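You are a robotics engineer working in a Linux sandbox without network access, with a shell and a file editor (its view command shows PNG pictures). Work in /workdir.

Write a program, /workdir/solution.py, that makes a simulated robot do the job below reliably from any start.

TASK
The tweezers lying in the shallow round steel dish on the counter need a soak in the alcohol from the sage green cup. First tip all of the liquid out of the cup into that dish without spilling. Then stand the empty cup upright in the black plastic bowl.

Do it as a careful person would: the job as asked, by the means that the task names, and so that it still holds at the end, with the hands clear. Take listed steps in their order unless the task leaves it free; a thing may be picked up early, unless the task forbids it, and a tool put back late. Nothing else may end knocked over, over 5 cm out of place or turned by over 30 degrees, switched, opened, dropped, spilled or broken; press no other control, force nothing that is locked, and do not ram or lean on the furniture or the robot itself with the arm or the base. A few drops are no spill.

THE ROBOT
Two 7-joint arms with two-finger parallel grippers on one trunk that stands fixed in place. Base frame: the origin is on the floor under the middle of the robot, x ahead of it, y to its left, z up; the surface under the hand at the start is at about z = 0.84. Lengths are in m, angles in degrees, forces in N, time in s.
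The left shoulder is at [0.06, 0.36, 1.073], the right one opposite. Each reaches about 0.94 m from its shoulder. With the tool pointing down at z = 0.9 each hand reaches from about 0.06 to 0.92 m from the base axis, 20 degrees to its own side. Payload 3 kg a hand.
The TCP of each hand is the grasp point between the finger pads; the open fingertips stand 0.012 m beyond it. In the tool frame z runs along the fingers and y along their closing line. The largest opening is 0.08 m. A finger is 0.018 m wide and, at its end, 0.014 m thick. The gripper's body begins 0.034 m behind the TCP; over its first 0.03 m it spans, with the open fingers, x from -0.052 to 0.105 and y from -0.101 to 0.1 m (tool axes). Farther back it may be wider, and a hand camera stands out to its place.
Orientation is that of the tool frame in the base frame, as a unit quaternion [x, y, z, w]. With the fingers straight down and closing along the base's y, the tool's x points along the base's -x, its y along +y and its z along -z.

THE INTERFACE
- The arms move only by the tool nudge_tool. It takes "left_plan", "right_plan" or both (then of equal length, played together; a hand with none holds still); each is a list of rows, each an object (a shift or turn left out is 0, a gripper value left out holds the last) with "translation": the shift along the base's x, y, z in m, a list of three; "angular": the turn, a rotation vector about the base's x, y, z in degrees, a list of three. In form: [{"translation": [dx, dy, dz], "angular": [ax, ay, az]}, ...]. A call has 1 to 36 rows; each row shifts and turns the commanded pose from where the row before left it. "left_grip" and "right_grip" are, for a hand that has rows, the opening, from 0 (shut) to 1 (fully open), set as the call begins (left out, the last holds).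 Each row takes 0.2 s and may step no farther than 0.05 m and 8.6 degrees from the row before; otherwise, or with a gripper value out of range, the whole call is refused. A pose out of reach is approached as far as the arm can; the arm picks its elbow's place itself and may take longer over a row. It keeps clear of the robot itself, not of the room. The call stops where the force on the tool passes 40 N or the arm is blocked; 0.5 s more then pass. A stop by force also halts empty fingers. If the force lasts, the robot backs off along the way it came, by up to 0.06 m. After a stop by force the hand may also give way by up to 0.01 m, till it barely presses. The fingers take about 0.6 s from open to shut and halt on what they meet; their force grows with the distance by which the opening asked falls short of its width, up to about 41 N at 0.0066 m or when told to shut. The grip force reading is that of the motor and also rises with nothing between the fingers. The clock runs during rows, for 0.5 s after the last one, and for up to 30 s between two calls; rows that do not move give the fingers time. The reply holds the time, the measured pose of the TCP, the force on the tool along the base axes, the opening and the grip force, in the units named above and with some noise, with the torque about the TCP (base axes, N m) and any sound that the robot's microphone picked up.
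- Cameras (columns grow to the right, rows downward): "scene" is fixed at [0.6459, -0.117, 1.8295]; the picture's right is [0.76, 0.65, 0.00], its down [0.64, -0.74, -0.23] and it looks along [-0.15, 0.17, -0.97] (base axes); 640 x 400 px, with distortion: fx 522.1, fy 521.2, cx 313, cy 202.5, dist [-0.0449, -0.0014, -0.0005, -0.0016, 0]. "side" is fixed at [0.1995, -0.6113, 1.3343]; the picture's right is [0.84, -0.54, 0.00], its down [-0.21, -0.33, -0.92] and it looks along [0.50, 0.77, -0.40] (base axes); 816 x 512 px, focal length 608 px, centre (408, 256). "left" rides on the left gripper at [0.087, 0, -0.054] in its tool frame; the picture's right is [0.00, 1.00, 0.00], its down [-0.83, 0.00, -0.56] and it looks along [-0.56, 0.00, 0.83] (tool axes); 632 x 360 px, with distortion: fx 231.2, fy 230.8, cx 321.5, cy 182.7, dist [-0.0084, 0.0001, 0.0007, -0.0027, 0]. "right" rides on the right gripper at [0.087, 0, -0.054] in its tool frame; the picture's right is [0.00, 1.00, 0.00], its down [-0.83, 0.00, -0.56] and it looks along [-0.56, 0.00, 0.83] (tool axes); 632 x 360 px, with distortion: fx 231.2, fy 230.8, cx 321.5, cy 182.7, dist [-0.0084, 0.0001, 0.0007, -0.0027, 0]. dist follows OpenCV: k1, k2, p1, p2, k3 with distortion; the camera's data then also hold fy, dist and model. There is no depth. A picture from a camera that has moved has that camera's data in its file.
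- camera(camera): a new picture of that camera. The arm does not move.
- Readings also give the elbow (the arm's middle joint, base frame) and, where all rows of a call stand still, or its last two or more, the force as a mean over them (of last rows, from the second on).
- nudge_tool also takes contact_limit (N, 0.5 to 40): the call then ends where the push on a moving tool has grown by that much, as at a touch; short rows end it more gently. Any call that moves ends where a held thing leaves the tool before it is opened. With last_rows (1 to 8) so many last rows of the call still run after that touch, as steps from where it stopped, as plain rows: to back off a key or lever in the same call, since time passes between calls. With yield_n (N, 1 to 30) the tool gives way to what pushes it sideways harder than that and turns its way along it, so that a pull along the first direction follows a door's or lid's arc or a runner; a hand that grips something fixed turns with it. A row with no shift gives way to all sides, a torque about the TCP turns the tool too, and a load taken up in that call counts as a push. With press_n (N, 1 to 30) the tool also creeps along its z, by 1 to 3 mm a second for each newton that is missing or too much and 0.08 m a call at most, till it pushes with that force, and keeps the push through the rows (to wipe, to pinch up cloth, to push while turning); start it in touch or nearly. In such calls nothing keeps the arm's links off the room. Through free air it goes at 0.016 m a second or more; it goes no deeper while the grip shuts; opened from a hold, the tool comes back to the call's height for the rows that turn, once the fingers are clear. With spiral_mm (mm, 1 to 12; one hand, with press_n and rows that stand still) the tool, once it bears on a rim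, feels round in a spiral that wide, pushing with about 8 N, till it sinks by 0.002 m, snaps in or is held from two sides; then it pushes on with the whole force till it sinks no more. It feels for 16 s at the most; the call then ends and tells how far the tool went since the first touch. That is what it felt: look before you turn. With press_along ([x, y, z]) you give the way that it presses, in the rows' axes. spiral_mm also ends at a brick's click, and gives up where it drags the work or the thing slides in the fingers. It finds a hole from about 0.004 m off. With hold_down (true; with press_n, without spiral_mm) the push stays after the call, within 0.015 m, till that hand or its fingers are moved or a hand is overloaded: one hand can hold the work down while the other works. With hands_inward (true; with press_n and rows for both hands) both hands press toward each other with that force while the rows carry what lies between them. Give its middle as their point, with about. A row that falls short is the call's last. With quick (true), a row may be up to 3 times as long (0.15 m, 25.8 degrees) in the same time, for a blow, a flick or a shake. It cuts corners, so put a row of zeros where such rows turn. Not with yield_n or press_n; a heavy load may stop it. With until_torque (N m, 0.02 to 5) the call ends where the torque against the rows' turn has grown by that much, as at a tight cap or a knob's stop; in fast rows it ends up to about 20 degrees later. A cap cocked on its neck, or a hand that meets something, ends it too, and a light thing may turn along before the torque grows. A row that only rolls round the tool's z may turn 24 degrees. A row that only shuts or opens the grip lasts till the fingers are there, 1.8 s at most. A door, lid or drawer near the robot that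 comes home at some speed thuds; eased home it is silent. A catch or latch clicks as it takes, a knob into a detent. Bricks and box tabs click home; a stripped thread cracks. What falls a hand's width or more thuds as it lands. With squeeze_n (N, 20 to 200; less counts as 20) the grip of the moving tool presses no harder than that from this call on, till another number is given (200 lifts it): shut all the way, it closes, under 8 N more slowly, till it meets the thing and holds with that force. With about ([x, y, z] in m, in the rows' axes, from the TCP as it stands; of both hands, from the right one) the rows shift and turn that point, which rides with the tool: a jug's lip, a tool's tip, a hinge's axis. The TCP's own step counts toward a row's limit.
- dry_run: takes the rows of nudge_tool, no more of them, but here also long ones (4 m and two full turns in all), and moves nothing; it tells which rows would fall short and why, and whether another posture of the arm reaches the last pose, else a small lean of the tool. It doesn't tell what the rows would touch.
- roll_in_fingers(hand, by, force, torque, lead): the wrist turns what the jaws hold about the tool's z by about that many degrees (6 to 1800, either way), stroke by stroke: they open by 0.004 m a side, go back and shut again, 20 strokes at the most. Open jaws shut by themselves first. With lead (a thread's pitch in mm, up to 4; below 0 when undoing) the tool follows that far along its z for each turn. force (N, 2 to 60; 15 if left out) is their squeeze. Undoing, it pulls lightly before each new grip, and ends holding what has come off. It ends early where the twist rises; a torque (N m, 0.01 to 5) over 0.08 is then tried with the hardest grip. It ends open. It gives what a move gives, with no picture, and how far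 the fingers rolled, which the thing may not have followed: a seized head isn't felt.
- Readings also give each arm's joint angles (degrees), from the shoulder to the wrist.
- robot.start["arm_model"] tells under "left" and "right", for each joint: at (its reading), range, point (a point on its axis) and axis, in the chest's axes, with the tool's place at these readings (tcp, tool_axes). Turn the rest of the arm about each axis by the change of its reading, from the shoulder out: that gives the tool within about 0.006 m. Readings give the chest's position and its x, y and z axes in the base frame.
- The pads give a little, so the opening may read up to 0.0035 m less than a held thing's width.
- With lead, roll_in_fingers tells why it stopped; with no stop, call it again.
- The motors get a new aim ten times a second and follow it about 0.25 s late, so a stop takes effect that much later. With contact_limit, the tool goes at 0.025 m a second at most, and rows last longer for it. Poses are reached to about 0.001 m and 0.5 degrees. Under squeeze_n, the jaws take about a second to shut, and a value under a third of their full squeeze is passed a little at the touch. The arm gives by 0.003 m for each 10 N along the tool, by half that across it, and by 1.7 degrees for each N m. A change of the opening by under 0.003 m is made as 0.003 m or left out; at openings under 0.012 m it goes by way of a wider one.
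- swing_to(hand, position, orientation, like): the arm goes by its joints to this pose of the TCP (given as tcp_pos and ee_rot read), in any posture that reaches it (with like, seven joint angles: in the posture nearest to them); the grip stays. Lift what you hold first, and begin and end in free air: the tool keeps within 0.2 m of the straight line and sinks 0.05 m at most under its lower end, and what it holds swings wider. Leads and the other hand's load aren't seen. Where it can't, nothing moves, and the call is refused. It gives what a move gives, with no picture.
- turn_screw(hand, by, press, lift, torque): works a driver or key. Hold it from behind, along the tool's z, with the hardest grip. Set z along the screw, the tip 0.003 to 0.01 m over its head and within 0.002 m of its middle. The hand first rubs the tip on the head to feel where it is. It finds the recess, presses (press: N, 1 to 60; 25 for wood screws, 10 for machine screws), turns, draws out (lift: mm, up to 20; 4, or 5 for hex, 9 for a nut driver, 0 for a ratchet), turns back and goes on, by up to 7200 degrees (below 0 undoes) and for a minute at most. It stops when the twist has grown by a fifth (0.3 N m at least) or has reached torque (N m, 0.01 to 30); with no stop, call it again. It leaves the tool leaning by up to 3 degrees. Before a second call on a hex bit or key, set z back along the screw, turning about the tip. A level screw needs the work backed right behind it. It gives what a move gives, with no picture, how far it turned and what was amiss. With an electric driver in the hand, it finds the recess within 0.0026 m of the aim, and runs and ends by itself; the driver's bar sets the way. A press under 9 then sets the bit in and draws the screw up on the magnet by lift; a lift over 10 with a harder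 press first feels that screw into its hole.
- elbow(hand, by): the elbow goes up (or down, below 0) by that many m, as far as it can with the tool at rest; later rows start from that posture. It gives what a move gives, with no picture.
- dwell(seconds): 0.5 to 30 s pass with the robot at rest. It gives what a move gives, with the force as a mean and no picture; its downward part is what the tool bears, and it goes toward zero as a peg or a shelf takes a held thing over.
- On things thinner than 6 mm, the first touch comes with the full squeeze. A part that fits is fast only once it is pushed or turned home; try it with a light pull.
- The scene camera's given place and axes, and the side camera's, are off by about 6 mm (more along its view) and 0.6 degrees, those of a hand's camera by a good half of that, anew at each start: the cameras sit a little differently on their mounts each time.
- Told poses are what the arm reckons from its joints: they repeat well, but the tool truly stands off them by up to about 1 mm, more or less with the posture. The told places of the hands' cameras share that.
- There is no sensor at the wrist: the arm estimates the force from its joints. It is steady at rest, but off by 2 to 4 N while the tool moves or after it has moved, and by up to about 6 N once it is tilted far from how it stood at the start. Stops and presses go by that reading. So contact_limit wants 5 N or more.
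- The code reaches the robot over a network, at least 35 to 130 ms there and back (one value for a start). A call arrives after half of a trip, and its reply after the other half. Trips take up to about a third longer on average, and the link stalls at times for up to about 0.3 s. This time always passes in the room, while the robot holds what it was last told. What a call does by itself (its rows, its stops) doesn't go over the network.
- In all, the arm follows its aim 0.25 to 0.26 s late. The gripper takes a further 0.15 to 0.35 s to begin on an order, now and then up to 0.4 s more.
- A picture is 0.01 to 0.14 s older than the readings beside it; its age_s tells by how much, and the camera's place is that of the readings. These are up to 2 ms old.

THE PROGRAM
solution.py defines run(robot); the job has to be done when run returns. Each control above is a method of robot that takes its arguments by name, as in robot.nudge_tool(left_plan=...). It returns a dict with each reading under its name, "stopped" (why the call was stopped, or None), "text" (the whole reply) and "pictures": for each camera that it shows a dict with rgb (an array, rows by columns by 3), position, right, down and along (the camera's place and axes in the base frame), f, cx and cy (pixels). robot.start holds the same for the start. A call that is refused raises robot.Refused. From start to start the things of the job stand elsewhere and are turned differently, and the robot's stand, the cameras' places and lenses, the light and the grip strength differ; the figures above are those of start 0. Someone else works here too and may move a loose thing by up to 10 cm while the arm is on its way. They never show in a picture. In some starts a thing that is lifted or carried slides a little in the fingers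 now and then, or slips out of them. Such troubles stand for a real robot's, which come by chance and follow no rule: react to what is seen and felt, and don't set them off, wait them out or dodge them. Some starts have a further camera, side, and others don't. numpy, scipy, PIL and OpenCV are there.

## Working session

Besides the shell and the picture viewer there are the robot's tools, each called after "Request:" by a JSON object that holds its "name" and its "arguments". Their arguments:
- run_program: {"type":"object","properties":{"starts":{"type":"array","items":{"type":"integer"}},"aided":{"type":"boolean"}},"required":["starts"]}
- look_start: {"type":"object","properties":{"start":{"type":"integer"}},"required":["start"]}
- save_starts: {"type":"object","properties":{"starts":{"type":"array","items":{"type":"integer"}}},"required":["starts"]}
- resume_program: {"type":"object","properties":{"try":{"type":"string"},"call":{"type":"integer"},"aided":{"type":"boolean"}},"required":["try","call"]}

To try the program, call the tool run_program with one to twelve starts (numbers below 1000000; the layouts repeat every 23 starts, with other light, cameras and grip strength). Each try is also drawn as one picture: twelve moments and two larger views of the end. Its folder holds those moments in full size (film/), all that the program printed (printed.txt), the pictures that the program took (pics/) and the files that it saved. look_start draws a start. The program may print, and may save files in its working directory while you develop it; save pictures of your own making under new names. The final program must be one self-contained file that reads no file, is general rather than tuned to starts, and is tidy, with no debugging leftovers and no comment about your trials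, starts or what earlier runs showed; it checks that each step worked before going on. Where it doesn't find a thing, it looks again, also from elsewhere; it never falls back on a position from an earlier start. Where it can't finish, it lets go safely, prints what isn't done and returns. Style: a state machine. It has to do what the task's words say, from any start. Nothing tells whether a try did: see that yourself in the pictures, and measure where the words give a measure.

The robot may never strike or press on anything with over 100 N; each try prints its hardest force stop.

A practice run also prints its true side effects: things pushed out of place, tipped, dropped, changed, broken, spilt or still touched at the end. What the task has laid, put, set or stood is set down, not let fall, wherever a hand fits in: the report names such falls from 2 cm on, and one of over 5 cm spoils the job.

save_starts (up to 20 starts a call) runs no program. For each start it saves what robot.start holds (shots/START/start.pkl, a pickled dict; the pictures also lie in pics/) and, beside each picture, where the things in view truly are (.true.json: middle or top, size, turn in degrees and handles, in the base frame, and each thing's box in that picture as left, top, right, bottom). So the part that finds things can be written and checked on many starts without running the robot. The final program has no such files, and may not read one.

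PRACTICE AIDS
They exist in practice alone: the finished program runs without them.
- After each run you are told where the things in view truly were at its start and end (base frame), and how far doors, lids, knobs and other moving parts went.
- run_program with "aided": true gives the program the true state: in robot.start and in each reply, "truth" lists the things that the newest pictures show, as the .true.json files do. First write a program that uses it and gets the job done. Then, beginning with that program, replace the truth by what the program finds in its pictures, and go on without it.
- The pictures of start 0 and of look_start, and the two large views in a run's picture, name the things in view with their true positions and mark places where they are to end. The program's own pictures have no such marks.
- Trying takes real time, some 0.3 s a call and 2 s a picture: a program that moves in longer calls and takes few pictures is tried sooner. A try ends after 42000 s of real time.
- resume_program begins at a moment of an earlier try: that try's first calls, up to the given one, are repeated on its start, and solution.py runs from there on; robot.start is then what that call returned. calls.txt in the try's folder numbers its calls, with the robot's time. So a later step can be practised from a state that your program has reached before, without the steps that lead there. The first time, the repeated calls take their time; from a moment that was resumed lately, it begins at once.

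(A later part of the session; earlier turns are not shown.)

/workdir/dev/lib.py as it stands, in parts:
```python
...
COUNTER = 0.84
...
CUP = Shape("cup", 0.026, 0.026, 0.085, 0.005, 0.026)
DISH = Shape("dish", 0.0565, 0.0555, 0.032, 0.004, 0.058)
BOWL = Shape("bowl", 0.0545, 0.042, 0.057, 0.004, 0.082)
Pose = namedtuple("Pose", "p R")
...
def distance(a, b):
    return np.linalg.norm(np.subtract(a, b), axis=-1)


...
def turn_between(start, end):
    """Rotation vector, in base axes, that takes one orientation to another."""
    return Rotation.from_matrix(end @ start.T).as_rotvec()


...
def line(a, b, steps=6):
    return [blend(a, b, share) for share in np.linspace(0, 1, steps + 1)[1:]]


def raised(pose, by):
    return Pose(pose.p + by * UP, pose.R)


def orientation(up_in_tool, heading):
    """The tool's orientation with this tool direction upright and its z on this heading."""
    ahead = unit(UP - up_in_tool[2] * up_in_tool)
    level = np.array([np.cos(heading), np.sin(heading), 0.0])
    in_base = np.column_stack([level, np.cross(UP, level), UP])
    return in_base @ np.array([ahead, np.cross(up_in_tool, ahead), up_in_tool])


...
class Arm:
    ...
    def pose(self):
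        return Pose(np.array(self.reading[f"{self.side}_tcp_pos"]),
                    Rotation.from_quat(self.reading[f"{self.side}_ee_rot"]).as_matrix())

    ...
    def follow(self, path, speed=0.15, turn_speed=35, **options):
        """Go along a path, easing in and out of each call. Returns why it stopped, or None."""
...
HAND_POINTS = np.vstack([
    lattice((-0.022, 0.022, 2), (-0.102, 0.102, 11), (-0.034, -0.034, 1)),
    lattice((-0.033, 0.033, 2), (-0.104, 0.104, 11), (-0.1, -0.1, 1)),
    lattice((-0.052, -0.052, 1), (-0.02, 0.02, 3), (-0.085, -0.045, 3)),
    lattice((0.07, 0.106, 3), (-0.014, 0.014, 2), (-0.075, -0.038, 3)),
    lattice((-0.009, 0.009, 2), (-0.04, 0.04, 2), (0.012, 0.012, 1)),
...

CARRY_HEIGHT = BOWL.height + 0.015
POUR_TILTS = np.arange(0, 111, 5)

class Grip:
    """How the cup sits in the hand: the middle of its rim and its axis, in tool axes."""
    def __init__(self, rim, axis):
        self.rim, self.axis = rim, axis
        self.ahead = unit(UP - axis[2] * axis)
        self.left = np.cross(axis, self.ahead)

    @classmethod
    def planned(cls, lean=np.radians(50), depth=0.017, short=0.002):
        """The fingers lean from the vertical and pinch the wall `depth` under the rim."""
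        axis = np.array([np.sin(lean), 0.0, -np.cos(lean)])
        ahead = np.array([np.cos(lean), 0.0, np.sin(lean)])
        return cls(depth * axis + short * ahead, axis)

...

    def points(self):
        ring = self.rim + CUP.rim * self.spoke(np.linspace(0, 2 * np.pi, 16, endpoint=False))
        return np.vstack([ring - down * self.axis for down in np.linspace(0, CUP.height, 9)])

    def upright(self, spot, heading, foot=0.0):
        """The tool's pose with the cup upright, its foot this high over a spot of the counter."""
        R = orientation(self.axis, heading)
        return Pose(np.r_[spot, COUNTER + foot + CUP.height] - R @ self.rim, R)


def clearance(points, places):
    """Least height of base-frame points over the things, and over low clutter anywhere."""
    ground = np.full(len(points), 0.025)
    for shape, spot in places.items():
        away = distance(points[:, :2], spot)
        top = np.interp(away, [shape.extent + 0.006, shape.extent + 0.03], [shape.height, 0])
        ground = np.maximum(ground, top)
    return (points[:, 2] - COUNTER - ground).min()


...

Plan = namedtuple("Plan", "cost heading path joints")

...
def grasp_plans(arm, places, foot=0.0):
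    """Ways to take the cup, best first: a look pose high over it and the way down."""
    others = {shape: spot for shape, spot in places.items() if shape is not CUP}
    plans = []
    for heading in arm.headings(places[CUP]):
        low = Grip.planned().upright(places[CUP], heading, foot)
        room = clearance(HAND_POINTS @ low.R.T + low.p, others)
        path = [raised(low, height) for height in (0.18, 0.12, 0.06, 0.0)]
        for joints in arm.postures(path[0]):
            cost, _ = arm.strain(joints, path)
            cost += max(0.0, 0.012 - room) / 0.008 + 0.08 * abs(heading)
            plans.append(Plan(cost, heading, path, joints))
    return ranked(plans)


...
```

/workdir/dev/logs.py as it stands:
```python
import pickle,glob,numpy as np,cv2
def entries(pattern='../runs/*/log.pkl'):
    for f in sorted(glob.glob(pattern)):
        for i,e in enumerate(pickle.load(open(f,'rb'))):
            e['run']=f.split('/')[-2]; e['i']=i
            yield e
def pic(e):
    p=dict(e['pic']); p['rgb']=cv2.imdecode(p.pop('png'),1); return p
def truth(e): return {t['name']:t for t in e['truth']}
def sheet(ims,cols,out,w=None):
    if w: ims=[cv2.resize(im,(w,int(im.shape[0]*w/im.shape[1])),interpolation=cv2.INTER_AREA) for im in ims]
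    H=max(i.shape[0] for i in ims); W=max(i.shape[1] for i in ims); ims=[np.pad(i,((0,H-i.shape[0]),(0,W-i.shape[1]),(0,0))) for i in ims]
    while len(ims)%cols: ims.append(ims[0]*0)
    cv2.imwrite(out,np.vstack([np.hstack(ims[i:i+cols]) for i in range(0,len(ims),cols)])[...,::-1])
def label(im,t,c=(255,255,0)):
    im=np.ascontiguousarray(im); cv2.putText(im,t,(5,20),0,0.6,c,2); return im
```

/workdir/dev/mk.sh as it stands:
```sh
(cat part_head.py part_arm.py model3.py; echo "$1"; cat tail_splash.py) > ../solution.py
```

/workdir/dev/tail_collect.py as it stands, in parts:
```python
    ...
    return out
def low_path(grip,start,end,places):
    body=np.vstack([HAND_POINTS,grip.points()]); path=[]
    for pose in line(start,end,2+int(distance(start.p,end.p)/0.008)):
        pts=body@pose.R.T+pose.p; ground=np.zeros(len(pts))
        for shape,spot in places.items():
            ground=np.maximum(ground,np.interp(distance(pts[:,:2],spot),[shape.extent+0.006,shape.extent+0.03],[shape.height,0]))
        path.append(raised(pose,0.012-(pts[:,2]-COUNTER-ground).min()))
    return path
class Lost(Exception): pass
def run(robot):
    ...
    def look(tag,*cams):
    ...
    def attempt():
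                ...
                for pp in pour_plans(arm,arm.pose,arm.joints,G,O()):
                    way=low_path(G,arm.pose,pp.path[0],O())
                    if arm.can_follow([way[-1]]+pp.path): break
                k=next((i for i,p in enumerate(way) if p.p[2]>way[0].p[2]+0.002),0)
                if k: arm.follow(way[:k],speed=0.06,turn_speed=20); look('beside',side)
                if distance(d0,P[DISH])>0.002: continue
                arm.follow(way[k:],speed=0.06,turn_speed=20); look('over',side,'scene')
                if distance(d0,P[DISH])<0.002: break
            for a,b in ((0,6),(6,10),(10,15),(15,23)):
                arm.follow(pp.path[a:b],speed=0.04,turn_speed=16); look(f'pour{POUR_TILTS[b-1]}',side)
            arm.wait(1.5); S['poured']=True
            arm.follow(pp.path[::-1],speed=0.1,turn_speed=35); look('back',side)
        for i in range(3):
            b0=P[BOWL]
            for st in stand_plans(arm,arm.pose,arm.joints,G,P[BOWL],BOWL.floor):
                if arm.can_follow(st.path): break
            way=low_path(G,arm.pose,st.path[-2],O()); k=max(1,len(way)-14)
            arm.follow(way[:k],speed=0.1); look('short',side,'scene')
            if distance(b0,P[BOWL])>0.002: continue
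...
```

View /workdir/dev/a.png

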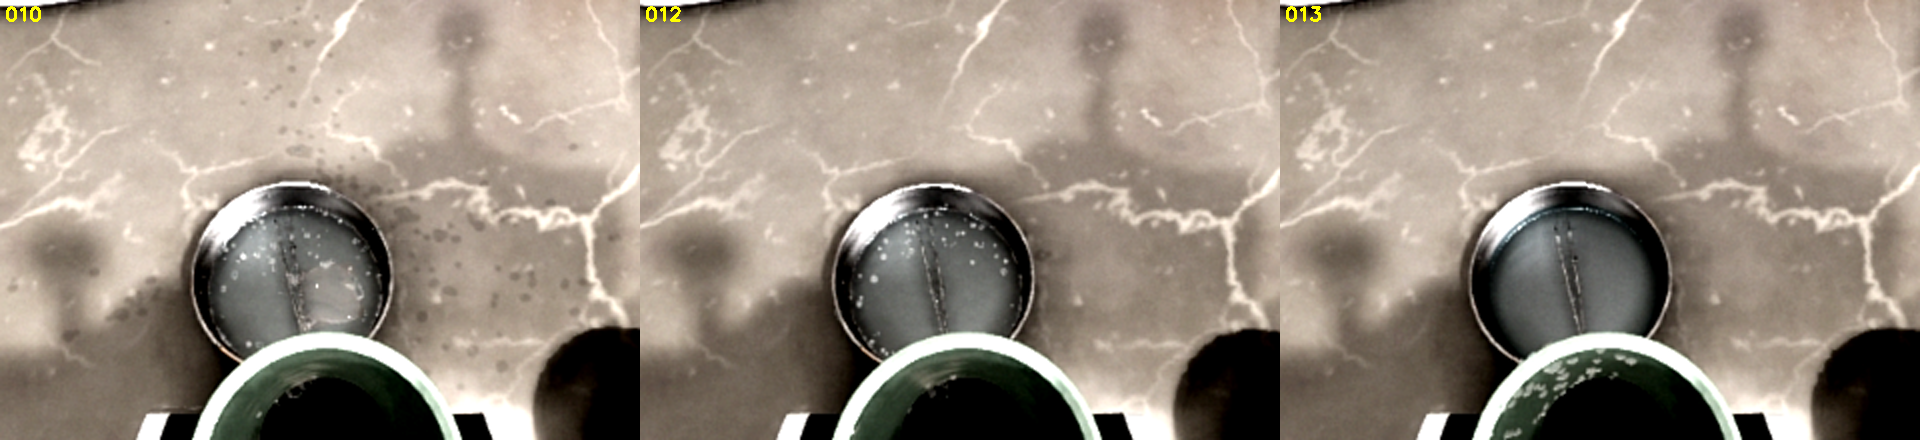

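```bash
cd /workdir/dev; python - <<'EOF'
s=open('part_arm.py').read()
a=s.index('def clearance'); b=s.index('Plan = namedtuple')
s=s[:a]+'''def clearance(points, places, clutter=0.0):
    """Least height of base-frame points over the things, and over clutter this high anywhere."""
    ground = np.full(len(points), clutter)
    for shape, spot in places.items():
        away = distance(points[:, :2], spot) - shape.extent
        ground = np.maximum(ground, np.interp(away, [0.006, 0.02], [shape.height, 0]))
    return (points[:, 2] - COUNTER - ground).min()


def skimming(grip, pose, places, margin=0.012):
    """The pose at the height at which the hand and the cup just clear everything."""
    room = min(clearance(placed(HAND_POINTS, pose), places, CLUTTER_HEIGHT) - 0.01,
               clearance(placed(grip.points, pose), places) - margin)
    return raised(pose, -room)


def carry_path(grip, start, end, places):
    """The straight way between two poses, with the cup low and rising only to clear things."""
    steps = 2 + int(distance(start.p, end.p) / 0.006)
    return [skimming(grip, pose, places) for pose in line(start, end, steps)]


def pour_path(grip, places, heading, lip_angle, nearer):
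    """Poses that tip the cup through POUR_TILTS about its lip, low over the dish, and the
    lip's mean height over the dish's rim while the liquid runs."""
    spoke = grip.spoke(lip_angle)
    lip = grip.rim + CUP.rim * spoke
    aim = places[DISH] - nearer * np.array([np.cos(heading), np.sin(heading)])
    path = []
    for tilt in np.radians(POUR_TILTS):
        R = orientation(np.cos(tilt) * grip.axis - np.sin(tilt) * spoke, heading)
        flow = R @ (np.sin(tilt) * grip.axis + np.cos(tilt) * spoke)
        place = np.r_[aim - 0.017 * flow[:2], COUNTER]
        path.append(skimming(grip, Pose(place - R @ lip, R), places, margin=0.007))
    heights = np.array([placed(lip, pose)[2] for pose in path]) - COUNTER - DISH.height
    return path, heights[(POUR_TILTS >= 55) & (POUR_TILTS <= 95)].mean()


'''+s[b:]
s=s.replace('''        self.left = np.cross(axis, self.ahead)
''','''        self.left = np.cross(axis, self.ahead)
        ring = rim + CUP.rim * self.spoke(np.linspace(0, 2 * np.pi, 24, endpoint=False))
        self.points = np.vstack([ring - down * axis for down in np.linspace(0, CUP.height, 25)])
''')
a=s.index('    def points(self)'); b=s.index('    def upright')
s=s[:a]+s[b:]
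s=s.replace('CARRY_HEIGHT = BOWL.height + 0.015\n','CLUTTER_HEIGHT = 0.025\nCARRY_HEIGHT = BOWL.height + 0.012\n')
s=s.replace('room = clearance(HAND_POINTS @ low.R.T + low.p, others)','room = clearance(placed(HAND_POINTS, low), others)')
open('part_arm.py','w').write(s)
s=open('part_head.py').read()
s=s.replace('def raised(','''def placed(points, pose):
    """Base-frame places of points given in the tool's frame."""
    return points @ pose.R.T + pose.p


def raised(''')
open('part_head.py','w').write(s)
s=open('tail_collect.py').read()
a=s.index('def low_path'); b=s.index('class Lost')
s=s[:a]+'low_path=carry_path\n'+s[b:]
s=s.replace('''            for a,b in ((0,6),(6,10),(10,15),(15,23)):
                arm.follow(pp.path[a:b],speed=0.04,turn_speed=16); look(f'pour{POUR_TILTS[b-1]}',side)
''','''            arm.follow(pp.path[:8],speed=0.06,turn_speed=25); look('pour35',side)
            arm.follow(pp.path[8:],speed=0.06,turn_speed=30); look('pour110',side)
''')
open('tail_collect.py','w').write(s)
EOF
cat part_head.py part_arm.py tail_collect.py > ../solution.py; cat part_head.py part_arm.py > lib.py; python - <<'EOF'
from lib import *
np.set_printoptions(linewidth=200,suppress=True,precision=0)
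P={DISH:np.array([0.8,0.05])}; G=Grip.planned()
path,h=pour_path(G,P,0.3,np.radians(30),0); lip=G.rim+CUP.rim*G.spoke(np.radians(30))
print(np.array([placed(lip,p)[2]-0.872 for p in path])*1000)
print(np.array([distance(a.p,b.p) for a,b in zip(path,path[1:])])*1000)
print(np.array([np.degrees(np.linalg.norm(turn_between(a.R,b.R))) for a,b in zip(path,path[1:])]))
EOF
```

```text
[92. 92. 91. 89. 87. 84. 81. 74. 62. 53. 46. 40. 34. 28. 24. 20. 18. 17. 16. 24. 31. 42. 53.]
[ 3.  3.  3.  4.  5.  6.  9. 13. 12. 11. 10.  8.  7.  5.  5.  3.  3.  3.  9.  9. 12. 12.]
[ 6.  6.  6.  7.  8.  9. 10. 12. 13. 13. 12. 11.  9.  8.  7.  6.  6.  6.  5.  5.  5.  5.]
```

```bash
cd /workdir/dev; sed -i 's/arm.follow(pp.path\[8:\],speed=0.06,turn_speed=30)/arm.follow(pp.path[8:],speed=0.07,turn_speed=33)/' tail_collect.py; cat part_head.py part_arm.py tail_collect.py > ../solution.py; python -c "import ast;ast.parse(open('../solution.py').read())"; grep -n "turn_speed=33" ../solution.py
```

```text
406:            arm.follow(pp.path[8:],speed=0.07,turn_speed=33); look('pour110',side)
```

Request:
{"name": "run_program", "arguments": {"starts": [9,10,11,13,14,15,16,17,18,19,20,22], "aided": true}}

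```text
start 9: the program ran to its end; ended at 66 s after 43 calls; force stops 0; side effects: none; picture: runs/014_start9/film.png
truly, at the start (base frame, m): sage tool cup middle [0.605, -0.006, 0.882], turned -167.0 degrees; steel instrument dish middle [0.8, 0.0, 0.856], turned 0.0 degrees; black tint bowl middle [0.639, -0.262, 0.868], turned -68.0 degrees
truly, at the end (base frame, m): sage tool cup middle [0.635, -0.25, 0.886], turned 171.0 degrees; steel instrument dish middle [0.8, 0.0, 0.856], turned 0.0 degrees; black tint bowl middle [0.639, -0.262, 0.868], turned -68.0 degrees; nail drill switch middle [0.873, -0.308, 0.865], slid to 0.0 (shut 0.0, open 0.012); cordless nail drill middle [0.905, -0.314, 0.851], turned -100.0 degrees; steel tweezers middle [0.8, -0.002, 0.848], turned 0.0 degrees; sprung leg of the tweezers middle [0.798, 0.003, 0.848], turned to 0.0 degrees (shut 0.0, open 5.0); gold bangle middle [0.88, -0.53, 0.843], turned 0.0 degrees; honey wax cartridge middle [1.04, -0.31, 0.908], turned -90.0 degrees
truly, parts that move: sprung leg of the tweezers turns from 0 (shut) to 5 (open) degrees: 0 at the start, 0 to 0 on the way, 0 at the end; nail drill switch slides from 0 (shut) to 12 (open) mm: 0 at the start, 0 to 0 on the way, 0 at the end; wax heater switch slides from 0 (shut) to 12 (open) mm: 0 at the start, 0 to 0 on the way, 0 at the end; one-minute key slides from 0 (shut) to 2 (open) mm: -0 at the start, -0 to -0 on the way, -0 at the end; half-minute key slides from 0 (shut) to 2 (open) mm: -0 at the start, -0 to -0 on the way, -0 at the end; cleaner start key slides from 0 (shut) to 2 (open) mm: -0 at the start, -0 to -0 on the way, -0 at the end
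right done

start 10: the program ran to its end; ended at 67 s after 43 calls; force stops 0; side effects: none; picture: runs/014_start10/film.png
truly, at the start (base frame, m): sage tool cup middle [0.717, 0.219, 0.882], turned 68.0 degrees; steel instrument dish middle [0.8, 0.05, 0.856], turned 0.0 degrees; black tint bowl middle [0.606, -0.118, 0.868], turned -80.0 degrees; yellow hair tie middle [0.85, 0.41, 0.842], turned 0.0 degrees; nail drill switch middle [0.873, -0.258, 0.865], slid to 0.0 (shut 0.0, open 0.012)
truly, at the end (base frame, m): sage tool cup middle [0.604, -0.107, 0.886], turned 54.0 degrees; steel instrument dish middle [0.8, 0.05, 0.856], turned 0.0 degrees; black tint bowl middle [0.606, -0.118, 0.868], turned -80.0 degrees; steel tweezers middle [0.8, 0.048, 0.848], turned 0.0 degrees; sprung leg of the tweezers middle [0.798, 0.053, 0.848], turned to 0.0 degrees (shut 0.0, open 5.0); nail drill switch middle [0.873, -0.258, 0.865], slid to 0.0 (shut 0.0, open 0.012); cordless nail drill middle [0.905, -0.264, 0.851], turned -100.0 degrees
truly, parts that move: nail drill switch slides from 0 (shut) to 12 (open) mm: 0 at the start, 0 to 0 on the way, 0 at the end; sprung leg of the tweezers turns from 0 (shut) to 5 (open) degrees: 0 at the start, 0 to 0 on the way, 0 at the end; half-minute key slides from 0 (shut) to 2 (open) mm: -0 at the start, -0 to -0 on the way, -0 at the end; one-minute key slides from 0 (shut) to 2 (open) mm: -0 at the start, -0 to -0 on the way, -0 at the end; top counter drawer slides from 0 (shut) to 380 (open) mm: 0 at the start, 0 to 0 on the way, 0 at the end; wax heater switch slides from 0 (shut) to 12 (open) mm: 0 at the start, 0 to 0 on the way, 0 at the end
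left done

start 11: the program ran to its end; ended at 77 s after 58 calls; force stops 0; side effects: soak dish was pushed out of place; tint bowl was pushed out of place; picture: runs/014_start11/film.png
truly, at the start (base frame, m): sage tool cup middle [0.72, 0.336, 0.882], turned 143.0 degrees; steel instrument dish middle [0.8, 0.05, 0.856], turned 0.0 degrees; black tint bowl middle [0.675, -0.216, 0.868], turned -148.0 degrees
truly, at the end (base frame, m): sage tool cup middle [0.65, -0.248, 0.882], turned 43.0 degrees; steel instrument dish middle [0.915, -0.053, 0.856], turned 43.0 degrees; black tint bowl middle [0.579, -0.323, 0.868], turned -145.0 degrees; nail drill switch middle [0.873, -0.258, 0.865], slid to 0.0 (shut 0.0, open 0.012); cordless nail drill middle [0.905, -0.264, 0.851], turned -100.0 degrees; gold bangle middle [0.88, -0.48, 0.843], turned 0.0 degrees; sprung leg of the tweezers middle [0.909, -0.052, 0.848], turned to 0.0 degrees (shut 0.0, open 5.0); steel tweezers middle [0.914, -0.054, 0.848], turned 42.0 degrees; honey wax cartridge middle [1.04, -0.26, 0.908], turned -90.0 degrees; new brush head middle [0.973, -0.49, 0.894], turned -90.0 degrees
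truly, parts that move: sprung leg of the tweezers turns from 0 (shut) to 5 (open) degrees: 0 at the start, 0 to 0 on the way, 0 at the end; hair dryer switch slides from 0 (shut) to 24 (open) mm: -0 at the start, -0 to -0 on the way, -0 at the end; top counter drawer slides from 0 (shut) to 380 (open) mm: 0 at the start, 0 to 0 on the way, 0 at the end; half-minute key slides from 0 (shut) to 2 (open) mm: -0 at the start, -0 to -0 on the way, -0 at the end; one-minute key slides from 0 (shut) to 2 (open) mm: -0 at the start, -0 to -0 on the way, -0 at the end; nail drill switch slides from 0 (shut) to 12 (open) mm: 0 at the start, 0 to 0 on the way, 0 at the end; wax heater switch slides from 0 (shut) to 12 (open) mm: 0 at the start, 0 to 0 on the way, 0 at the end; cleaner start key slides from 0 (shut) to 2 (open) mm: -0 at the start, -0 to -0 on the way, -0 at the end
SLID beside 24.0 [-9.   0.1  7.8] 0 0.0518
MOVED over dish [0.8  0.05] [ 0.84 -0.01]
SLID over 28.5 [-10.1  -2.4   9.2] 3 0.0516
MOVED over dish [ 0.84 -0.01] [ 0.875 -0.033]
MOVED over dish [ 0.875 -0.033] [ 0.905 -0.051]
SLID pour110 46.8 [5.  1.  5.8] 100 0.0515
MOVED back dish [ 0.905 -0.051] [ 0.915 -0.053]
SLID short 61.1 [ -3.4  -4.6 -12.5] 12 0.0524
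MOVED overbowl bowl [ 0.685 -0.21 ] [ 0.641 -0.259]
MOVED short bowl [ 0.641 -0.259] [ 0.638 -0.263]
MOVED short bowl [ 0.638 -0.263] [ 0.634 -0.267]
MOVED inbowl bowl [ 0.634 -0.267] [ 0.589 -0.315]
left done

start 13: the program ran to its end; ended at 67 s after 43 calls; force stops 0; side effects: none; picture: runs/014_start13/film.png
truly, at the start (base frame, m): sage tool cup middle [0.66, 0.054, 0.882], turned -45.0 degrees; steel instrument dish middle [0.8, 0.05, 0.856], turned 0.0 degrees; black tint bowl middle [0.635, -0.234, 0.868], turned 136.0 degrees; nail drill switch middle [0.873, -0.258, 0.865], slid to 0.0 (shut 0.0, open 0.012); sprung leg of the tweezers middle [0.798, 0.053, 0.848], turned to 0.0 degrees (shut 0.0, open 5.0); steel tweezers middle [0.8, 0.048, 0.848], turned 0.0 degrees
truly, at the end (base frame, m): sage tool cup middle [0.644, -0.242, 0.886], turned -52.0 degrees; steel instrument dish middle [0.8, 0.05, 0.856], turned 0.0 degrees; black tint bowl middle [0.635, -0.234, 0.868], turned 136.0 degrees; nail drill switch middle [0.873, -0.258, 0.865], slid to 0.0 (shut 0.0, open 0.012); cordless nail drill middle [0.905, -0.264, 0.851], turned -100.0 degrees; steel tweezers middle [0.8, 0.048, 0.848], turned 0.0 degrees; sprung leg of the tweezers middle [0.798, 0.053, 0.848], turned to 0.0 degrees (shut 0.0, open 5.0); gold bangle middle [0.88, -0.48, 0.843], turned 0.0 degrees; honey wax cartridge middle [1.04, -0.26, 0.908], turned -90.0 degrees; new brush head middle [0.973, -0.49, 0.894], turned -90.0 degrees
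truly, parts that move: nail drill switch slides from 0 (shut) to 12 (open) mm: 0 at the start, 0 to 0 on the way, 0 at the end; sprung leg of the tweezers turns from 0 (shut) to 5 (open) degrees: 0 at the start, 0 to 0 on the way, 0 at the end; wax heater switch slides from 0 (shut) to 12 (open) mm: 0 at the start, 0 to 0 on the way, 0 at the end; one-minute key slides from 0 (shut) to 2 (open) mm: -0 at the start, -0 to -0 on the way, -0 at the end; half-minute key slides from 0 (shut) to 2 (open) mm: -0 at the start, -0 to -0 on the way, -0 at the end; cleaner start key slides from 0 (shut) to 2 (open) mm: -0 at the start, -0 to -0 on the way, -0 at the end
left done

start 14: the program ran to its end; ended at 63 s after 43 calls; force stops 0; side effects: none; picture: runs/014_start14/film.png
truly, at the start (base frame, m): sage tool cup middle [0.681, 0.246, 0.882], turned -73.0 degrees; steel instrument dish middle [0.8, 0.1, 0.856], turned 0.0 degrees; black tint bowl middle [0.641, -0.013, 0.868], turned 105.0 degrees; nail drill switch middle [0.873, -0.208, 0.865], slid to 0.0 (shut 0.0, open 0.012); steel tweezers middle [0.8, 0.098, 0.848], turned 0.0 degrees; sprung leg of the tweezers middle [0.798, 0.103, 0.848], turned to 0.0 degrees (shut 0.0, open 5.0)
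truly, at the end (base frame, m): sage tool cup middle [0.646, -0.023, 0.886], turned -72.0 degrees; steel instrument dish middle [0.8, 0.1, 0.856], turned 0.0 degrees; black tint bowl middle [0.641, -0.013, 0.868], turned 105.0 degrees; steel tweezers middle [0.8, 0.098, 0.848], turned 0.0 degrees; sprung leg of the tweezers middle [0.798, 0.103, 0.848], turned to 0.0 degrees (shut 0.0, open 5.0); nail drill switch middle [0.873, -0.208, 0.865], slid to 0.0 (shut 0.0, open 0.012); cordless nail drill middle [0.905, -0.214, 0.851], turned -100.0 degrees
truly, parts that move: nail drill switch slides from 0 (shut) to 12 (open) mm: 0 at the start, 0 to 0 on the way, 0 at the end; sprung leg of the tweezers turns from 0 (shut) to 5 (open) degrees: 0 at the start, 0 to 0 on the way, 0 at the end; half-minute key slides from 0 (shut) to 2 (open) mm: -0 at the start, -0 to -0 on the way, -0 at the end; one-minute key slides from 0 (shut) to 2 (open) mm: -0 at the start, -0 to -0 on the way, -0 at the end; top counter drawer slides from 0 (shut) to 380 (open) mm: 0 at the start, 0 to 0 on the way, 0 at the end; wax heater switch slides from 0 (shut) to 12 (open) mm: 0 at the start, 0 to 0 on the way, 0 at the end
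left done

start 15: the program ran to its end; ended at 90 s after 72 calls; force stops 0; side effects: soak dish was pushed out of place; something was spilt; picture: runs/014_start15/film.png
truly, at the start (base frame, m): sage tool cup middle [0.859, 0.163, 0.882], turned 50.0 degrees; steel instrument dish middle [0.8, 0.05, 0.856], turned 0.0 degrees; black tint bowl middle [0.644, -0.208, 0.868], turned -98.0 degrees
truly, at the end (base frame, m): sage tool cup middle [0.647, -0.197, 0.886], turned 31.0 degrees; steel instrument dish middle [0.753, -0.076, 0.856], turned 22.0 degrees; black tint bowl middle [0.644, -0.208, 0.868], turned -98.0 degrees; steel tweezers middle [0.753, -0.077, 0.848], turned 22.0 degrees; sprung leg of the tweezers middle [0.749, -0.073, 0.848], turned to 0.0 degrees (shut 0.0, open 5.0); nail drill switch middle [0.873, -0.258, 0.865], slid to 0.0 (shut 0.0, open 0.012); cordless nail drill middle [0.905, -0.264, 0.851], turned -100.0 degrees; gold bangle middle [0.88, -0.48, 0.843], turned 0.0 degrees; honey wax cartridge middle [1.04, -0.26, 0.908], turned -90.0 degrees
truly, parts that move: sprung leg of the tweezers turns from 0 (shut) to 5 (open) degrees: 0 at the start, 0 to 0 on the way, 0 at the end; one-minute key slides from 0 (shut) to 2 (open) mm: -0 at the start, -0 to -0 on the way, -0 at the end; half-minute key slides from 0 (shut) to 2 (open) mm: -0 at the start, -0 to -0 on the way, -0 at the end; wax heater switch slides from 0 (shut) to 12 (open) mm: 0 at the start, 0 to 0 on the way, 0 at the end; nail drill switch slides from 0 (shut) to 12 (open) mm: 0 at the start, 0 to 0 on the way, 0 at the end; cleaner start key slides from 0 (shut) to 2 (open) mm: -0 at the start, -0 to -0 on the way, -0 at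 the end; ultrasonic cleaner lid turns from 0 (shut) to 100 (open) degrees: -0 at the start, -0 to -0 on the way, -0 at the end
SLID beside 20.0 [-9.1 -1.   7.8] 0 0.051
MOVED over dish [0.8  0.05] [ 0.754 -0.056]
MOVED over dish [ 0.754 -0.056] [ 0.753 -0.074]
SLID over 27.1 [-20.2 -16.2  25.7] 0 0.033
LOST over 27.1 [ 0.7481 -0.0081  0.9528] ([0.756, 0.009, 0.882], 0)
MOVED lost cup [0.859 0.163] [0.756 0.009]
MOVED over dish [ 0.753 -0.074] [ 0.753 -0.076]
left done

start 16: the program ran to its end; ended at 69 s after 43 calls; force stops 0; side effects: none; picture: runs/014_start16/film.png
truly, at the start (base frame, m): sage tool cup middle [0.588, 0.299, 0.882], turned 22.0 degrees; steel instrument dish middle [0.8, 0.05, 0.856], turned 0.0 degrees; black tint bowl middle [0.627, -0.294, 0.868], turned 85.0 degrees; nail drill switch middle [0.873, -0.258, 0.865], slid to 0.0 (shut 0.0, open 0.012); cordless nail drill middle [0.905, -0.264, 0.851], turned -100.0 degrees
truly, at the end (base frame, m): sage tool cup middle [0.627, -0.305, 0.886], turned -54.0 degrees; steel instrument dish middle [0.8, 0.05, 0.856], turned 0.0 degrees; black tint bowl middle [0.627, -0.294, 0.868], turned 85.0 degrees; nail drill switch middle [0.873, -0.258, 0.865], slid to 0.0 (shut 0.0, open 0.012); cordless nail drill middle [0.905, -0.264, 0.851], turned -100.0 degrees; gold bangle middle [0.88, -0.48, 0.843], turned 0.0 degrees; new brush head middle [0.973, -0.49, 0.894], turned -90.0 degrees; steel tweezers middle [0.8, 0.048, 0.848], turned 0.0 degrees; honey wax cartridge middle [1.04, -0.26, 0.908], turned -90.0 degrees; sprung leg of the tweezers middle [0.798, 0.053, 0.848], turned to 0.0 degrees (shut 0.0, open 5.0); worn brush head middle [0.988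, -0.56, 1.039], turned -90.0 degrees; brush head stand middle [0.975, -0.49, 0.854], turned -90.0 degrees; cleaner start key middle [1.026, -0.416, 0.882], slid to -0.0 (shut 0.0, open 0.002)
truly, parts that move: nail drill switch slides from 0 (shut) to 12 (open) mm: 0 at the start, 0 to 0 on the way, 0 at the end; sprung leg of the tweezers turns from 0 (shut) to 5 (open) degrees: 0 at the start, 0 to 0 on the way, 0 at the end; top counter drawer slides from 0 (shut) to 380 (open) mm: 0 at the start, 0 to 0 on the way, 0 at the end; one-minute key slides from 0 (shut) to 2 (open) mm: -0 at the start, -0 to -0 on the way, -0 at the end; half-minute key slides from 0 (shut) to 2 (open) mm: -0 at the start, -0 to -0 on the way, -0 at the end; wax heater switch slides from 0 (shut) to 12 (open) mm: 0 at the start, 0 to 0 on the way, 0 at the end; cleaner start key slides from 0 (shut) to 2 (open) mm: -0 at the start, -0 to -0 on the way, -0 at the end
right done

start 17: the program ran to its end; ended at 64 s after 43 calls; force stops 0; side effects: none; picture: runs/014_start17/film.png
truly, at the start (base frame, m): sage tool cup middle [0.633, 0.121, 0.882], turned 27.0 degrees; steel instrument dish middle [0.8, 0.05, 0.856], turned 0.0 degrees; black tint bowl middle [0.715, -0.297, 0.868], turned -130.0 degrees; nail drill switch middle [0.873, -0.258, 0.865], slid to 0.0 (shut 0.0, open 0.012)
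truly, at the end (base frame, m): sage tool cup middle [0.723, -0.288, 0.886], turned -22.0 degrees; steel instrument dish middle [0.8, 0.05, 0.856], turned 0.0 degrees; black tint bowl middle [0.715, -0.297, 0.868], turned -130.0 degrees; nail drill switch middle [0.873, -0.258, 0.865], slid to 0.0 (shut 0.0, open 0.012); cordless nail drill middle [0.905, -0.264, 0.851], turned -100.0 degrees; gold bangle middle [0.88, -0.48, 0.843], turned 0.0 degrees; honey wax cartridge middle [1.04, -0.26, 0.908], turned -90.0 degrees; new brush head middle [0.973, -0.49, 0.894], turned -90.0 degrees; cleaner start key middle [1.026, -0.416, 0.882], slid to -0.0 (shut 0.0, open 0.002); worn brush head middle [0.988, -0.56, 1.039], turned -90.0 degrees; brush head stand middle [0.975, -0.49, 0.854], turned -90.0 degrees; steel tweezers middle [0.8, 0.048, 0.848], turned 0.0 degrees; sprung leg of the tweezers middle [0.798, 0.053, 0.848], turned to 0.0 degrees (shut 0.0, open 5.0); rose wax cartridge middle [1.1, -0.26, 0.908], turned -90.0 degrees; electric toothbrush middle [0.99, -0.56, 0.926], turned -90.0 degrees; ultrasonic cleaner lid middle [1.107, -0.38, 0.951], turned to -0.0 degrees (shut 0.0, open 100.0)
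truly, parts that move: nail drill switch slides from 0 (shut) to 12 (open) mm: 0 at the start, 0 to 0 on the way, 0 at the end; sprung leg of the tweezers turns from 0 (shut) to 5 (open) degrees: 0 at the start, 0 to 0 on the way, 0 at the end; one-minute key slides from 0 (shut) to 2 (open) mm: -0 at the start, -0 to -0 on the way, -0 at the end; half-minute key slides from 0 (shut) to 2 (open) mm: -0 at the start, -0 to -0 on the way, -0 at the end; wax heater switch slides from 0 (shut) to 12 (open) mm: 0 at the start, 0 to 0 on the way, 0 at the end; cleaner start key slides from 0 (shut) to 2 (open) mm: -0 at the start, -0 to -0 on the way, -0 at the end; ultrasonic cleaner lid turns from 0 (shut) to 100 (open) degrees: -0 at the start, -0 to -0 on the way, -0 at the end
right done

start 18: the program ran to its end; ended at 65 s after 43 calls; force stops 0; side effects: none; picture: runs/014_start18/film.png
truly, at the start (base frame, m): sage tool cup middle [0.79, 0.166, 0.882], turned 175.0 degrees; steel instrument dish middle [0.8, 0.05, 0.856], turned 0.0 degrees; black tint bowl middle [0.635, -0.327, 0.868], turned 2.0 degrees; nail drill switch middle [0.873, -0.258, 0.865], slid to 0.0 (shut 0.0, open 0.012); cordless nail drill middle [0.905, -0.264, 0.851], turned -100.0 degrees; sprung leg of the tweezers middle [0.798, 0.053, 0.848], turned to 0.0 degrees (shut 0.0, open 5.0); steel tweezers middle [0.8, 0.048, 0.848], turned 0.0 degrees
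truly, at the end (base frame, m): sage tool cup middle [0.624, -0.328, 0.886], turned 129.0 degrees; steel instrument dish middle [0.8, 0.05, 0.856], turned 0.0 degrees; black tint bowl middle [0.635, -0.327, 0.868], turned 2.0 degrees; nail drill switch middle [0.873, -0.258, 0.865], slid to 0.0 (shut 0.0, open 0.012); cordless nail drill middle [0.905, -0.264, 0.851], turned -100.0 degrees; gold bangle middle [0.88, -0.48, 0.843], turned 0.0 degrees; new brush head middle [0.973, -0.49, 0.894], turned -90.0 degrees; worn brush head middle [0.988, -0.56, 1.039], turned -90.0 degrees; brush head stand middle [0.975, -0.49, 0.854], turned -90.0 degrees; cleaner start key middle [1.026, -0.416, 0.882], slid to -0.0 (shut 0.0, open 0.002); honey wax cartridge middle [1.04, -0.26, 0.908], turned -90.0 degrees
truly, parts that move: nail drill switch slides from 0 (shut) to 12 (open) mm: 0 at the start, 0 to 0 on the way, 0 at the end; sprung leg of the tweezers turns from 0 (shut) to 5 (open) degrees: 0 at the start, 0 to 0 on the way, 0 at the end; one-minute key slides from 0 (shut) to 2 (open) mm: -0 at the start, -0 to -0 on the way, -0 at the end; half-minute key slides from 0 (shut) to 2 (open) mm: -0 at the start, -0 to -0 on the way, -0 at the end; wax heater switch slides from 0 (shut) to 12 (open) mm: 0 at the start, 0 to 0 on the way, 0 at the end; cleaner start key slides from 0 (shut) to 2 (open) mm: -0 at the start, -0 to -0 on the way, -0 at the end
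left done

start 19: the program ran to its end; ended at 66 s after 43 calls; force stops 0; side effects: none; picture: runs/014_start19/film.png
truly, at the start (base frame, m): sage tool cup middle [0.631, 0.314, 0.882], turned -149.0 degrees; steel instrument dish middle [0.8, 0.0, 0.856], turned 0.0 degrees; black tint bowl middle [0.618, -0.105, 0.868], turned -22.0 degrees; steel tweezers middle [0.8, -0.002, 0.848], turned 0.0 degrees; sprung leg of the tweezers middle [0.798, 0.003, 0.848], turned to 0.0 degrees (shut 0.0, open 5.0); nail drill switch middle [0.873, -0.308, 0.865], slid to 0.0 (shut 0.0, open 0.012); cordless nail drill middle [0.905, -0.314, 0.851], turned -100.0 degrees
truly, at the end (base frame, m): sage tool cup middle [0.607, -0.101, 0.886], turned -170.0 degrees; steel instrument dish middle [0.8, 0.0, 0.856], turned 0.0 degrees; black tint bowl middle [0.618, -0.105, 0.868], turned -22.0 degrees; steel tweezers middle [0.8, -0.002, 0.848], turned 0.0 degrees; sprung leg of the tweezers middle [0.798, 0.003, 0.848], turned to 0.0 degrees (shut 0.0, open 5.0); nail drill switch middle [0.873, -0.308, 0.865], slid to 0.0 (shut 0.0, open 0.012); cordless nail drill middle [0.905, -0.314, 0.851], turned -100.0 degrees
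truly, parts that move: sprung leg of the tweezers turns from 0 (shut) to 5 (open) degrees: 0 at the start, 0 to 0 on the way, 0 at the end; nail drill switch slides from 0 (shut) to 12 (open) mm: 0 at the start, 0 to 0 on the way, 0 at the end; top counter drawer slides from 0 (shut) to 380 (open) mm: 0 at the start, 0 to 0 on the way, 0 at the end; hair dryer switch slides from 0 (shut) to 24 (open) mm: -0 at the start, -0 to -0 on the way, -0 at the end; one-minute key slides from 0 (shut) to 2 (open) mm: -0 at the start, -0 to -0 on the way, -0 at the end; half-minute key slides from 0 (shut) to 2 (open) mm: -0 at the start, -0 to -0 on the way, -0 at the end; wax heater switch slides from 0 (shut) to 12 (open) mm: 0 at the start, 0 to 0 on the way, 0 at the end
left done

start 20: the program ran to its end; ended at 64 s after 43 calls; force stops 0; side effects: none; picture: runs/014_start20/film.png
truly, at the start (base frame, m): sage tool cup middle [0.618, 0.182, 0.882], turned -23.0 degrees; steel instrument dish middle [0.8, 0.1, 0.856], turned 0.0 degrees; black tint bowl middle [0.699, -0.167, 0.868], turned 60.0 degrees; sprung leg of the tweezers middle [0.798, 0.103, 0.848], turned to 0.0 degrees (shut 0.0, open 5.0)
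truly, at the end (base frame, m): sage tool cup middle [0.695, -0.176, 0.886], turned -23.0 degrees; steel instrument dish middle [0.8, 0.1, 0.856], turned 0.0 degrees; black tint bowl middle [0.699, -0.167, 0.868], turned 60.0 degrees; nail drill switch middle [0.873, -0.208, 0.865], slid to 0.0 (shut 0.0, open 0.012); cordless nail drill middle [0.905, -0.214, 0.851], turned -100.0 degrees; steel tweezers middle [0.8, 0.098, 0.848], turned 0.0 degrees; sprung leg of the tweezers middle [0.798, 0.103, 0.848], turned to 0.0 degrees (shut 0.0, open 5.0); gold bangle middle [0.88, -0.43, 0.843], turned 0.0 degrees; honey wax cartridge middle [1.04, -0.21, 0.908], turned -90.0 degrees; new brush head middle [0.973, -0.44, 0.894], turned -90.0 degrees; cleaner start key middle [1.026, -0.366, 0.882], slid to -0.0 (shut 0.0, open 0.002); rose wax cartridge middle [1.1, -0.21, 0.908], turned -90.0 degrees; wax heater switch middle [1.075, -0.085, 0.867], slid to 0.0 (shut 0.0, open 0.012); brush head stand middle [0.975, -0.44, 0.854], turned -90.0 degrees; worn brush head middle [0.988, -0.51, 1.039], turned -90.0 degrees; toothbrush power key middle [0.975, -0.51, 0.956], slid to -0.0 (shut 0.0, open 0.002)
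truly, parts that move: sprung leg of the tweezers turns from 0 (shut) to 5 (open) degrees: 0 at the start, 0 to 0 on the way, 0 at the end; nail drill switch slides from 0 (shut) to 12 (open) mm: 0 at the start, 0 to 0 on the way, 0 at the end; one-minute key slides from 0 (shut) to 2 (open) mm: -0 at the start, -0 to -0 on the way, -0 at the end; wax heater switch slides from 0 (shut) to 12 (open) mm: 0 at the start, 0 to 0 on the way, 0 at the end; cleaner start key slides from 0 (shut) to 2 (open) mm: -0 at the start, -0 to -0 on the way, -0 at the end; ultrasonic cleaner lid turns from 0 (shut) to 100 (open) degrees: -0 at the start, -0 to -0 on the way, -0 at the end; toothbrush power key slides from 0 (shut) to 2 (open) mm: -0 at the start, -0 to -0 on the way, -0 at the end
left done

start 22: the program ran to its end; ended at 67 s after 43 calls; force stops 0; side effects: none; picture: runs/014_start22/film.png
truly, at the start (base frame, m): sage tool cup middle [0.683, 0.324, 0.882], turned -71.0 degrees; steel instrument dish middle [0.8, 0.05, 0.856], turned 0.0 degrees; black tint bowl middle [0.67, -0.142, 0.868], turned -27.0 degrees
truly, at the end (base frame, m): sage tool cup middle [0.66, -0.138, 0.886], turned -92.0 degrees; steel instrument dish middle [0.8, 0.05, 0.856], turned 0.0 degrees; black tint bowl middle [0.67, -0.142, 0.868], turned -27.0 degrees; steel tweezers middle [0.8, 0.048, 0.848], turned 0.0 degrees; nail drill switch middle [0.873, -0.258, 0.865], slid to 0.0 (shut 0.0, open 0.012); sprung leg of the tweezers middle [0.798, 0.053, 0.848], turned to 0.0 degrees (shut 0.0, open 5.0); cordless nail drill middle [0.905, -0.264, 0.851], turned -100.0 degrees; honey wax cartridge middle [1.04, -0.26, 0.908], turned -90.0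 degrees
truly, parts that move: sprung leg of the tweezers turns from 0 (shut) to 5 (open) degrees: 0 at the start, 0 to 0 on the way, 0 at the end; top counter drawer slides from 0 (shut) to 380 (open) mm: 0 at the start, 0 to 0 on the way, 0 at the end; hair dryer switch slides from 0 (shut) to 24 (open) mm: -0 at the start, -0 to -0 on the way, -0 at the end; one-minute key slides from 0 (shut) to 2 (open) mm: -0 at the start, -0 to -0 on the way, -0 at the end; half-minute key slides from 0 (shut) to 2 (open) mm: -0 at the start, -0 to -0 on the way, -0 at the end; nail drill switch slides from 0 (shut) to 12 (open) mm: 0 at the start, 0 to 0 on the way, 0 at the end; wax heater switch slides from 0 (shut) to 12 (open) mm: 0 at the start, 0 to 0 on the way, 0 at the end
left done
```

```bash
cd /workdir/dev; python - <<'EOF'
from logs import *
np.set_printoptions(linewidth=200,suppress=True,precision=1)
ims=[]
for r in('014_start11','014_start15'):
  for e in entries(f'../runs/{r}/log.pkl'):
    if e['cam']=='scene' or not e['side'] or e['tag'] in('high','mid','hover','down'): continue
    p,R,gap=e['hands'][e['side']]; t=truth(e).get('sage tool cup'); d=truth(e).get('steel instrument dish')
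    if t: print(r[-2:],e['i'],e['tag'],(p*1000).round(),gap,(np.array(t['centre'])-p)@R*1000,t['tilt'],t['foot_top_z'],d and d['centre'][:2])
    if (r[-2:],e['tag']) in(('11','lift1'),('11','beside'),('11','pour35'),('11','short')) or (r[-2:]=='15' and e['tag']=='over'): ims.append(label(pic(e)['rgb'],r+e['tag']))
sheet(ims[:6],3,'a.png')
EOF
sed -n 10,22p ../runs/014_start11/calls.txt | tr '\n' ';'; sed -n 10,24p ../runs/014_start15/calls.txt| tr '\n' ';'
```

```text
11 9 shut [718. 335. 908.] 0.0518 [-18.    0.3  17.3] 0 [0.84, 0.925] [0.8, 0.05]
11 10 lift1 [718. 334. 920.] 0.0518 [-18.9   0.4  18.2] 1 [0.852, 0.937] [0.8, 0.05]
11 11 beside [746. 145. 921.] 0.0518 [-27.9   0.5  26. ] 0 [0.84, 0.925] [0.8, 0.05]
11 12 over [764.  24. 951.] 0.0516 [-38.   -1.9  35.2] 3 [0.855, 0.944] [0.84, -0.01]
11 14 over [798.   7. 953.] 0.0516 [-38.2  -1.5  34.8] 3 [0.856, 0.945] [0.875, -0.033]
11 16 over [824. -20. 952.] 0.0516 [-37.8  -2.4  35.2] 3 [0.856, 0.944] [0.905, -0.051]
11 18 pour35 [826. -50. 944.] 0.0516 [-37.9  -2.5  34.9] 32 [0.847, 0.953] [0.905, -0.051]
11 19 pour110 [870. -49. 949.] 0.0515 [-32.9  -1.4  40.7] 100 [0.919, 0.998] [0.905, -0.051]
11 20 back [824. -20. 947.] 0.0515 [-34.2  -2.1  40.1] 10 [0.848, 0.943] [0.915, -0.053]
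11 21 short [ 733. -144.  977.] 0.0524 [-37.6  -6.7  27.7] 12 [0.883, 0.977] [0.915, -0.053]
11 23 overbowl [ 684. -208.  978.] 0.0524 [-37.5  -6.3  27.8] 12 [0.883, 0.978] [0.915, -0.053]
11 24 short [ 681. -212.  977.] 0.0524 [-37.3  -6.6  27.6] 12 [0.883, 0.978] [0.915, -0.053]
11 26 short [ 676. -216.  977.] 0.0524 [-37.3  -6.8  28.4] 12 [0.882, 0.977] [0.915, -0.053]
11 28 inbowl [ 640. -259.  933.] 0.0524 [-38.1  -6.5  26.5] 14 [0.839, 0.934] [0.915, -0.053]
11 29 touch [ 639. -260.  933.] 0.0524 [-38.1  -6.8  26.3] 13 [0.839, 0.934] [0.915, -0.053]
11 30 open [ 638. -261.  933.] 0.0685 [-41.6 -11.8  25.4] 6 [0.84, 0.93] [0.915, -0.053]
11 31 end [ 638. -261. 1073.] 0.0684 [-151.5  -15.6  117.3] 0 [0.84, 0.925] [0.915, -0.053]
15 9 shut [857. 163. 909.] 0.0514 [-18.3   0.2  18.1] 0 [0.84, 0.925] [0.8, 0.05]
15 10 lift1 [857. 163. 920.] 0.0514 [-19.    0.1  18.7] 1 [0.851, 0.936] [0.8, 0.05]
15 11 beside [845. 145. 922.] 0.051 [-28.1  -0.8  26.5] 0 [0.84, 0.925] [0.8, 0.05]
15 12 over [764.  24. 950.] 0.051 [-28.1  -0.7  27. ] 1 [0.868, 0.954] [0.754, -0.056]
15 14 over [748.  -8. 953.] 0.033 [-48.3 -16.   51.2] 0 [0.84, 0.925] [0.753, -0.074]
15 16 lost [ 748.   -8. 1053.] 0.08 [-124.9  -15.5  117.2] 0 [0.84, 0.925] [0.753, -0.074]
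15 23 shut [754.   9. 908.] 0.0517 [-18.1  -0.1  17.3] 0 [0.84, 0.925] [0.753, -0.074]
15 24 lift1 [754.   9. 920.] 0.0517 [-18.5  -0.2  17.8] 0 [0.852, 0.937] [0.753, -0.074]
15 25 over [710. -88. 952.] 0.0517 [-17.8  -0.9  17.7] 0 [0.884, 0.969] [0.753, -0.076]
15 27 over [710. -88. 952.] 0.0517 [-17.7  -0.7  17.3] 0 [0.884, 0.969] [0.753, -0.076]
15 29 pour35 [ 722. -115.  968.] 0.0517 [-18.1  -0.3  16.7] 35 [0.894, 0.999] [0.753, -0.076]
15 30 pour110 [771. -90. 960.] 0.0514 [-19.6   0.4  18.2] 110 [0.924, 1.011] [0.753, -0.076]
15 31 back [710. -89. 947.] 0.0512 [-17.9  -0.2  18.4] 0 [0.879, 0.964] [0.753, -0.076]
15 32 short [ 684. -131.  978.] 0.0512 [-17.5  -0.7  18.9] 1 [0.909, 0.995] [0.753, -0.076]
15 34 overbowl [ 644. -196.  977.] 0.0512 [-17.7  -0.8  18.7] 1 [0.908, 0.994] [0.753, -0.076]
15 35 inbowl [ 644. -196.  928.] 0.0512 [-17.7  -0.1  18.9] 1 [0.859, 0.945] [0.753, -0.076]
15 36 touch [ 644. -196.  912.] 0.0512 [-17.2  -1.   18.4] 0 [0.844, 0.929] [0.753, -0.076]
15 37 open [ 644. -196.  912.] 0.0683 [-17.7   0.   19.5] 0 [0.844, 0.929] [0.753, -0.076]
15 38 end [ 644. -196. 1052.] 0.0683 [-124.2    0.3  110.5] 0 [0.844, 0.929] [0.753, -0.076]
10 14.3 s camera;11 16.4 s nudge_tool;12 16.5 s camera;13 18.1 s nudge_tool;14 18.2 s camera;15 18.4 s dry_run;16 24.0 s nudge_tool;17 24.1 s camera;18 28.5 s nudge_tool;19 28.7 s camera;20 28.8 s camera;21 29.0 s dry_run;22 34.2 s nudge_tool;10 14.9 s camera;11 16.9 s nudge_tool;12 17.0 s camera;13 18.4 s nudge_tool;14 18.4 s camera;15 18.6 s dry_run;16 20.0 s nudge_tool;17 20.1 s camera;18 25.1 s nudge_tool;19 25.2 s camera;20 25.3 s camera;21 25.5 s dry_run;22 27.1 s nudge_tool;23 27.2 s camera;24 27.3 s camera;
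```

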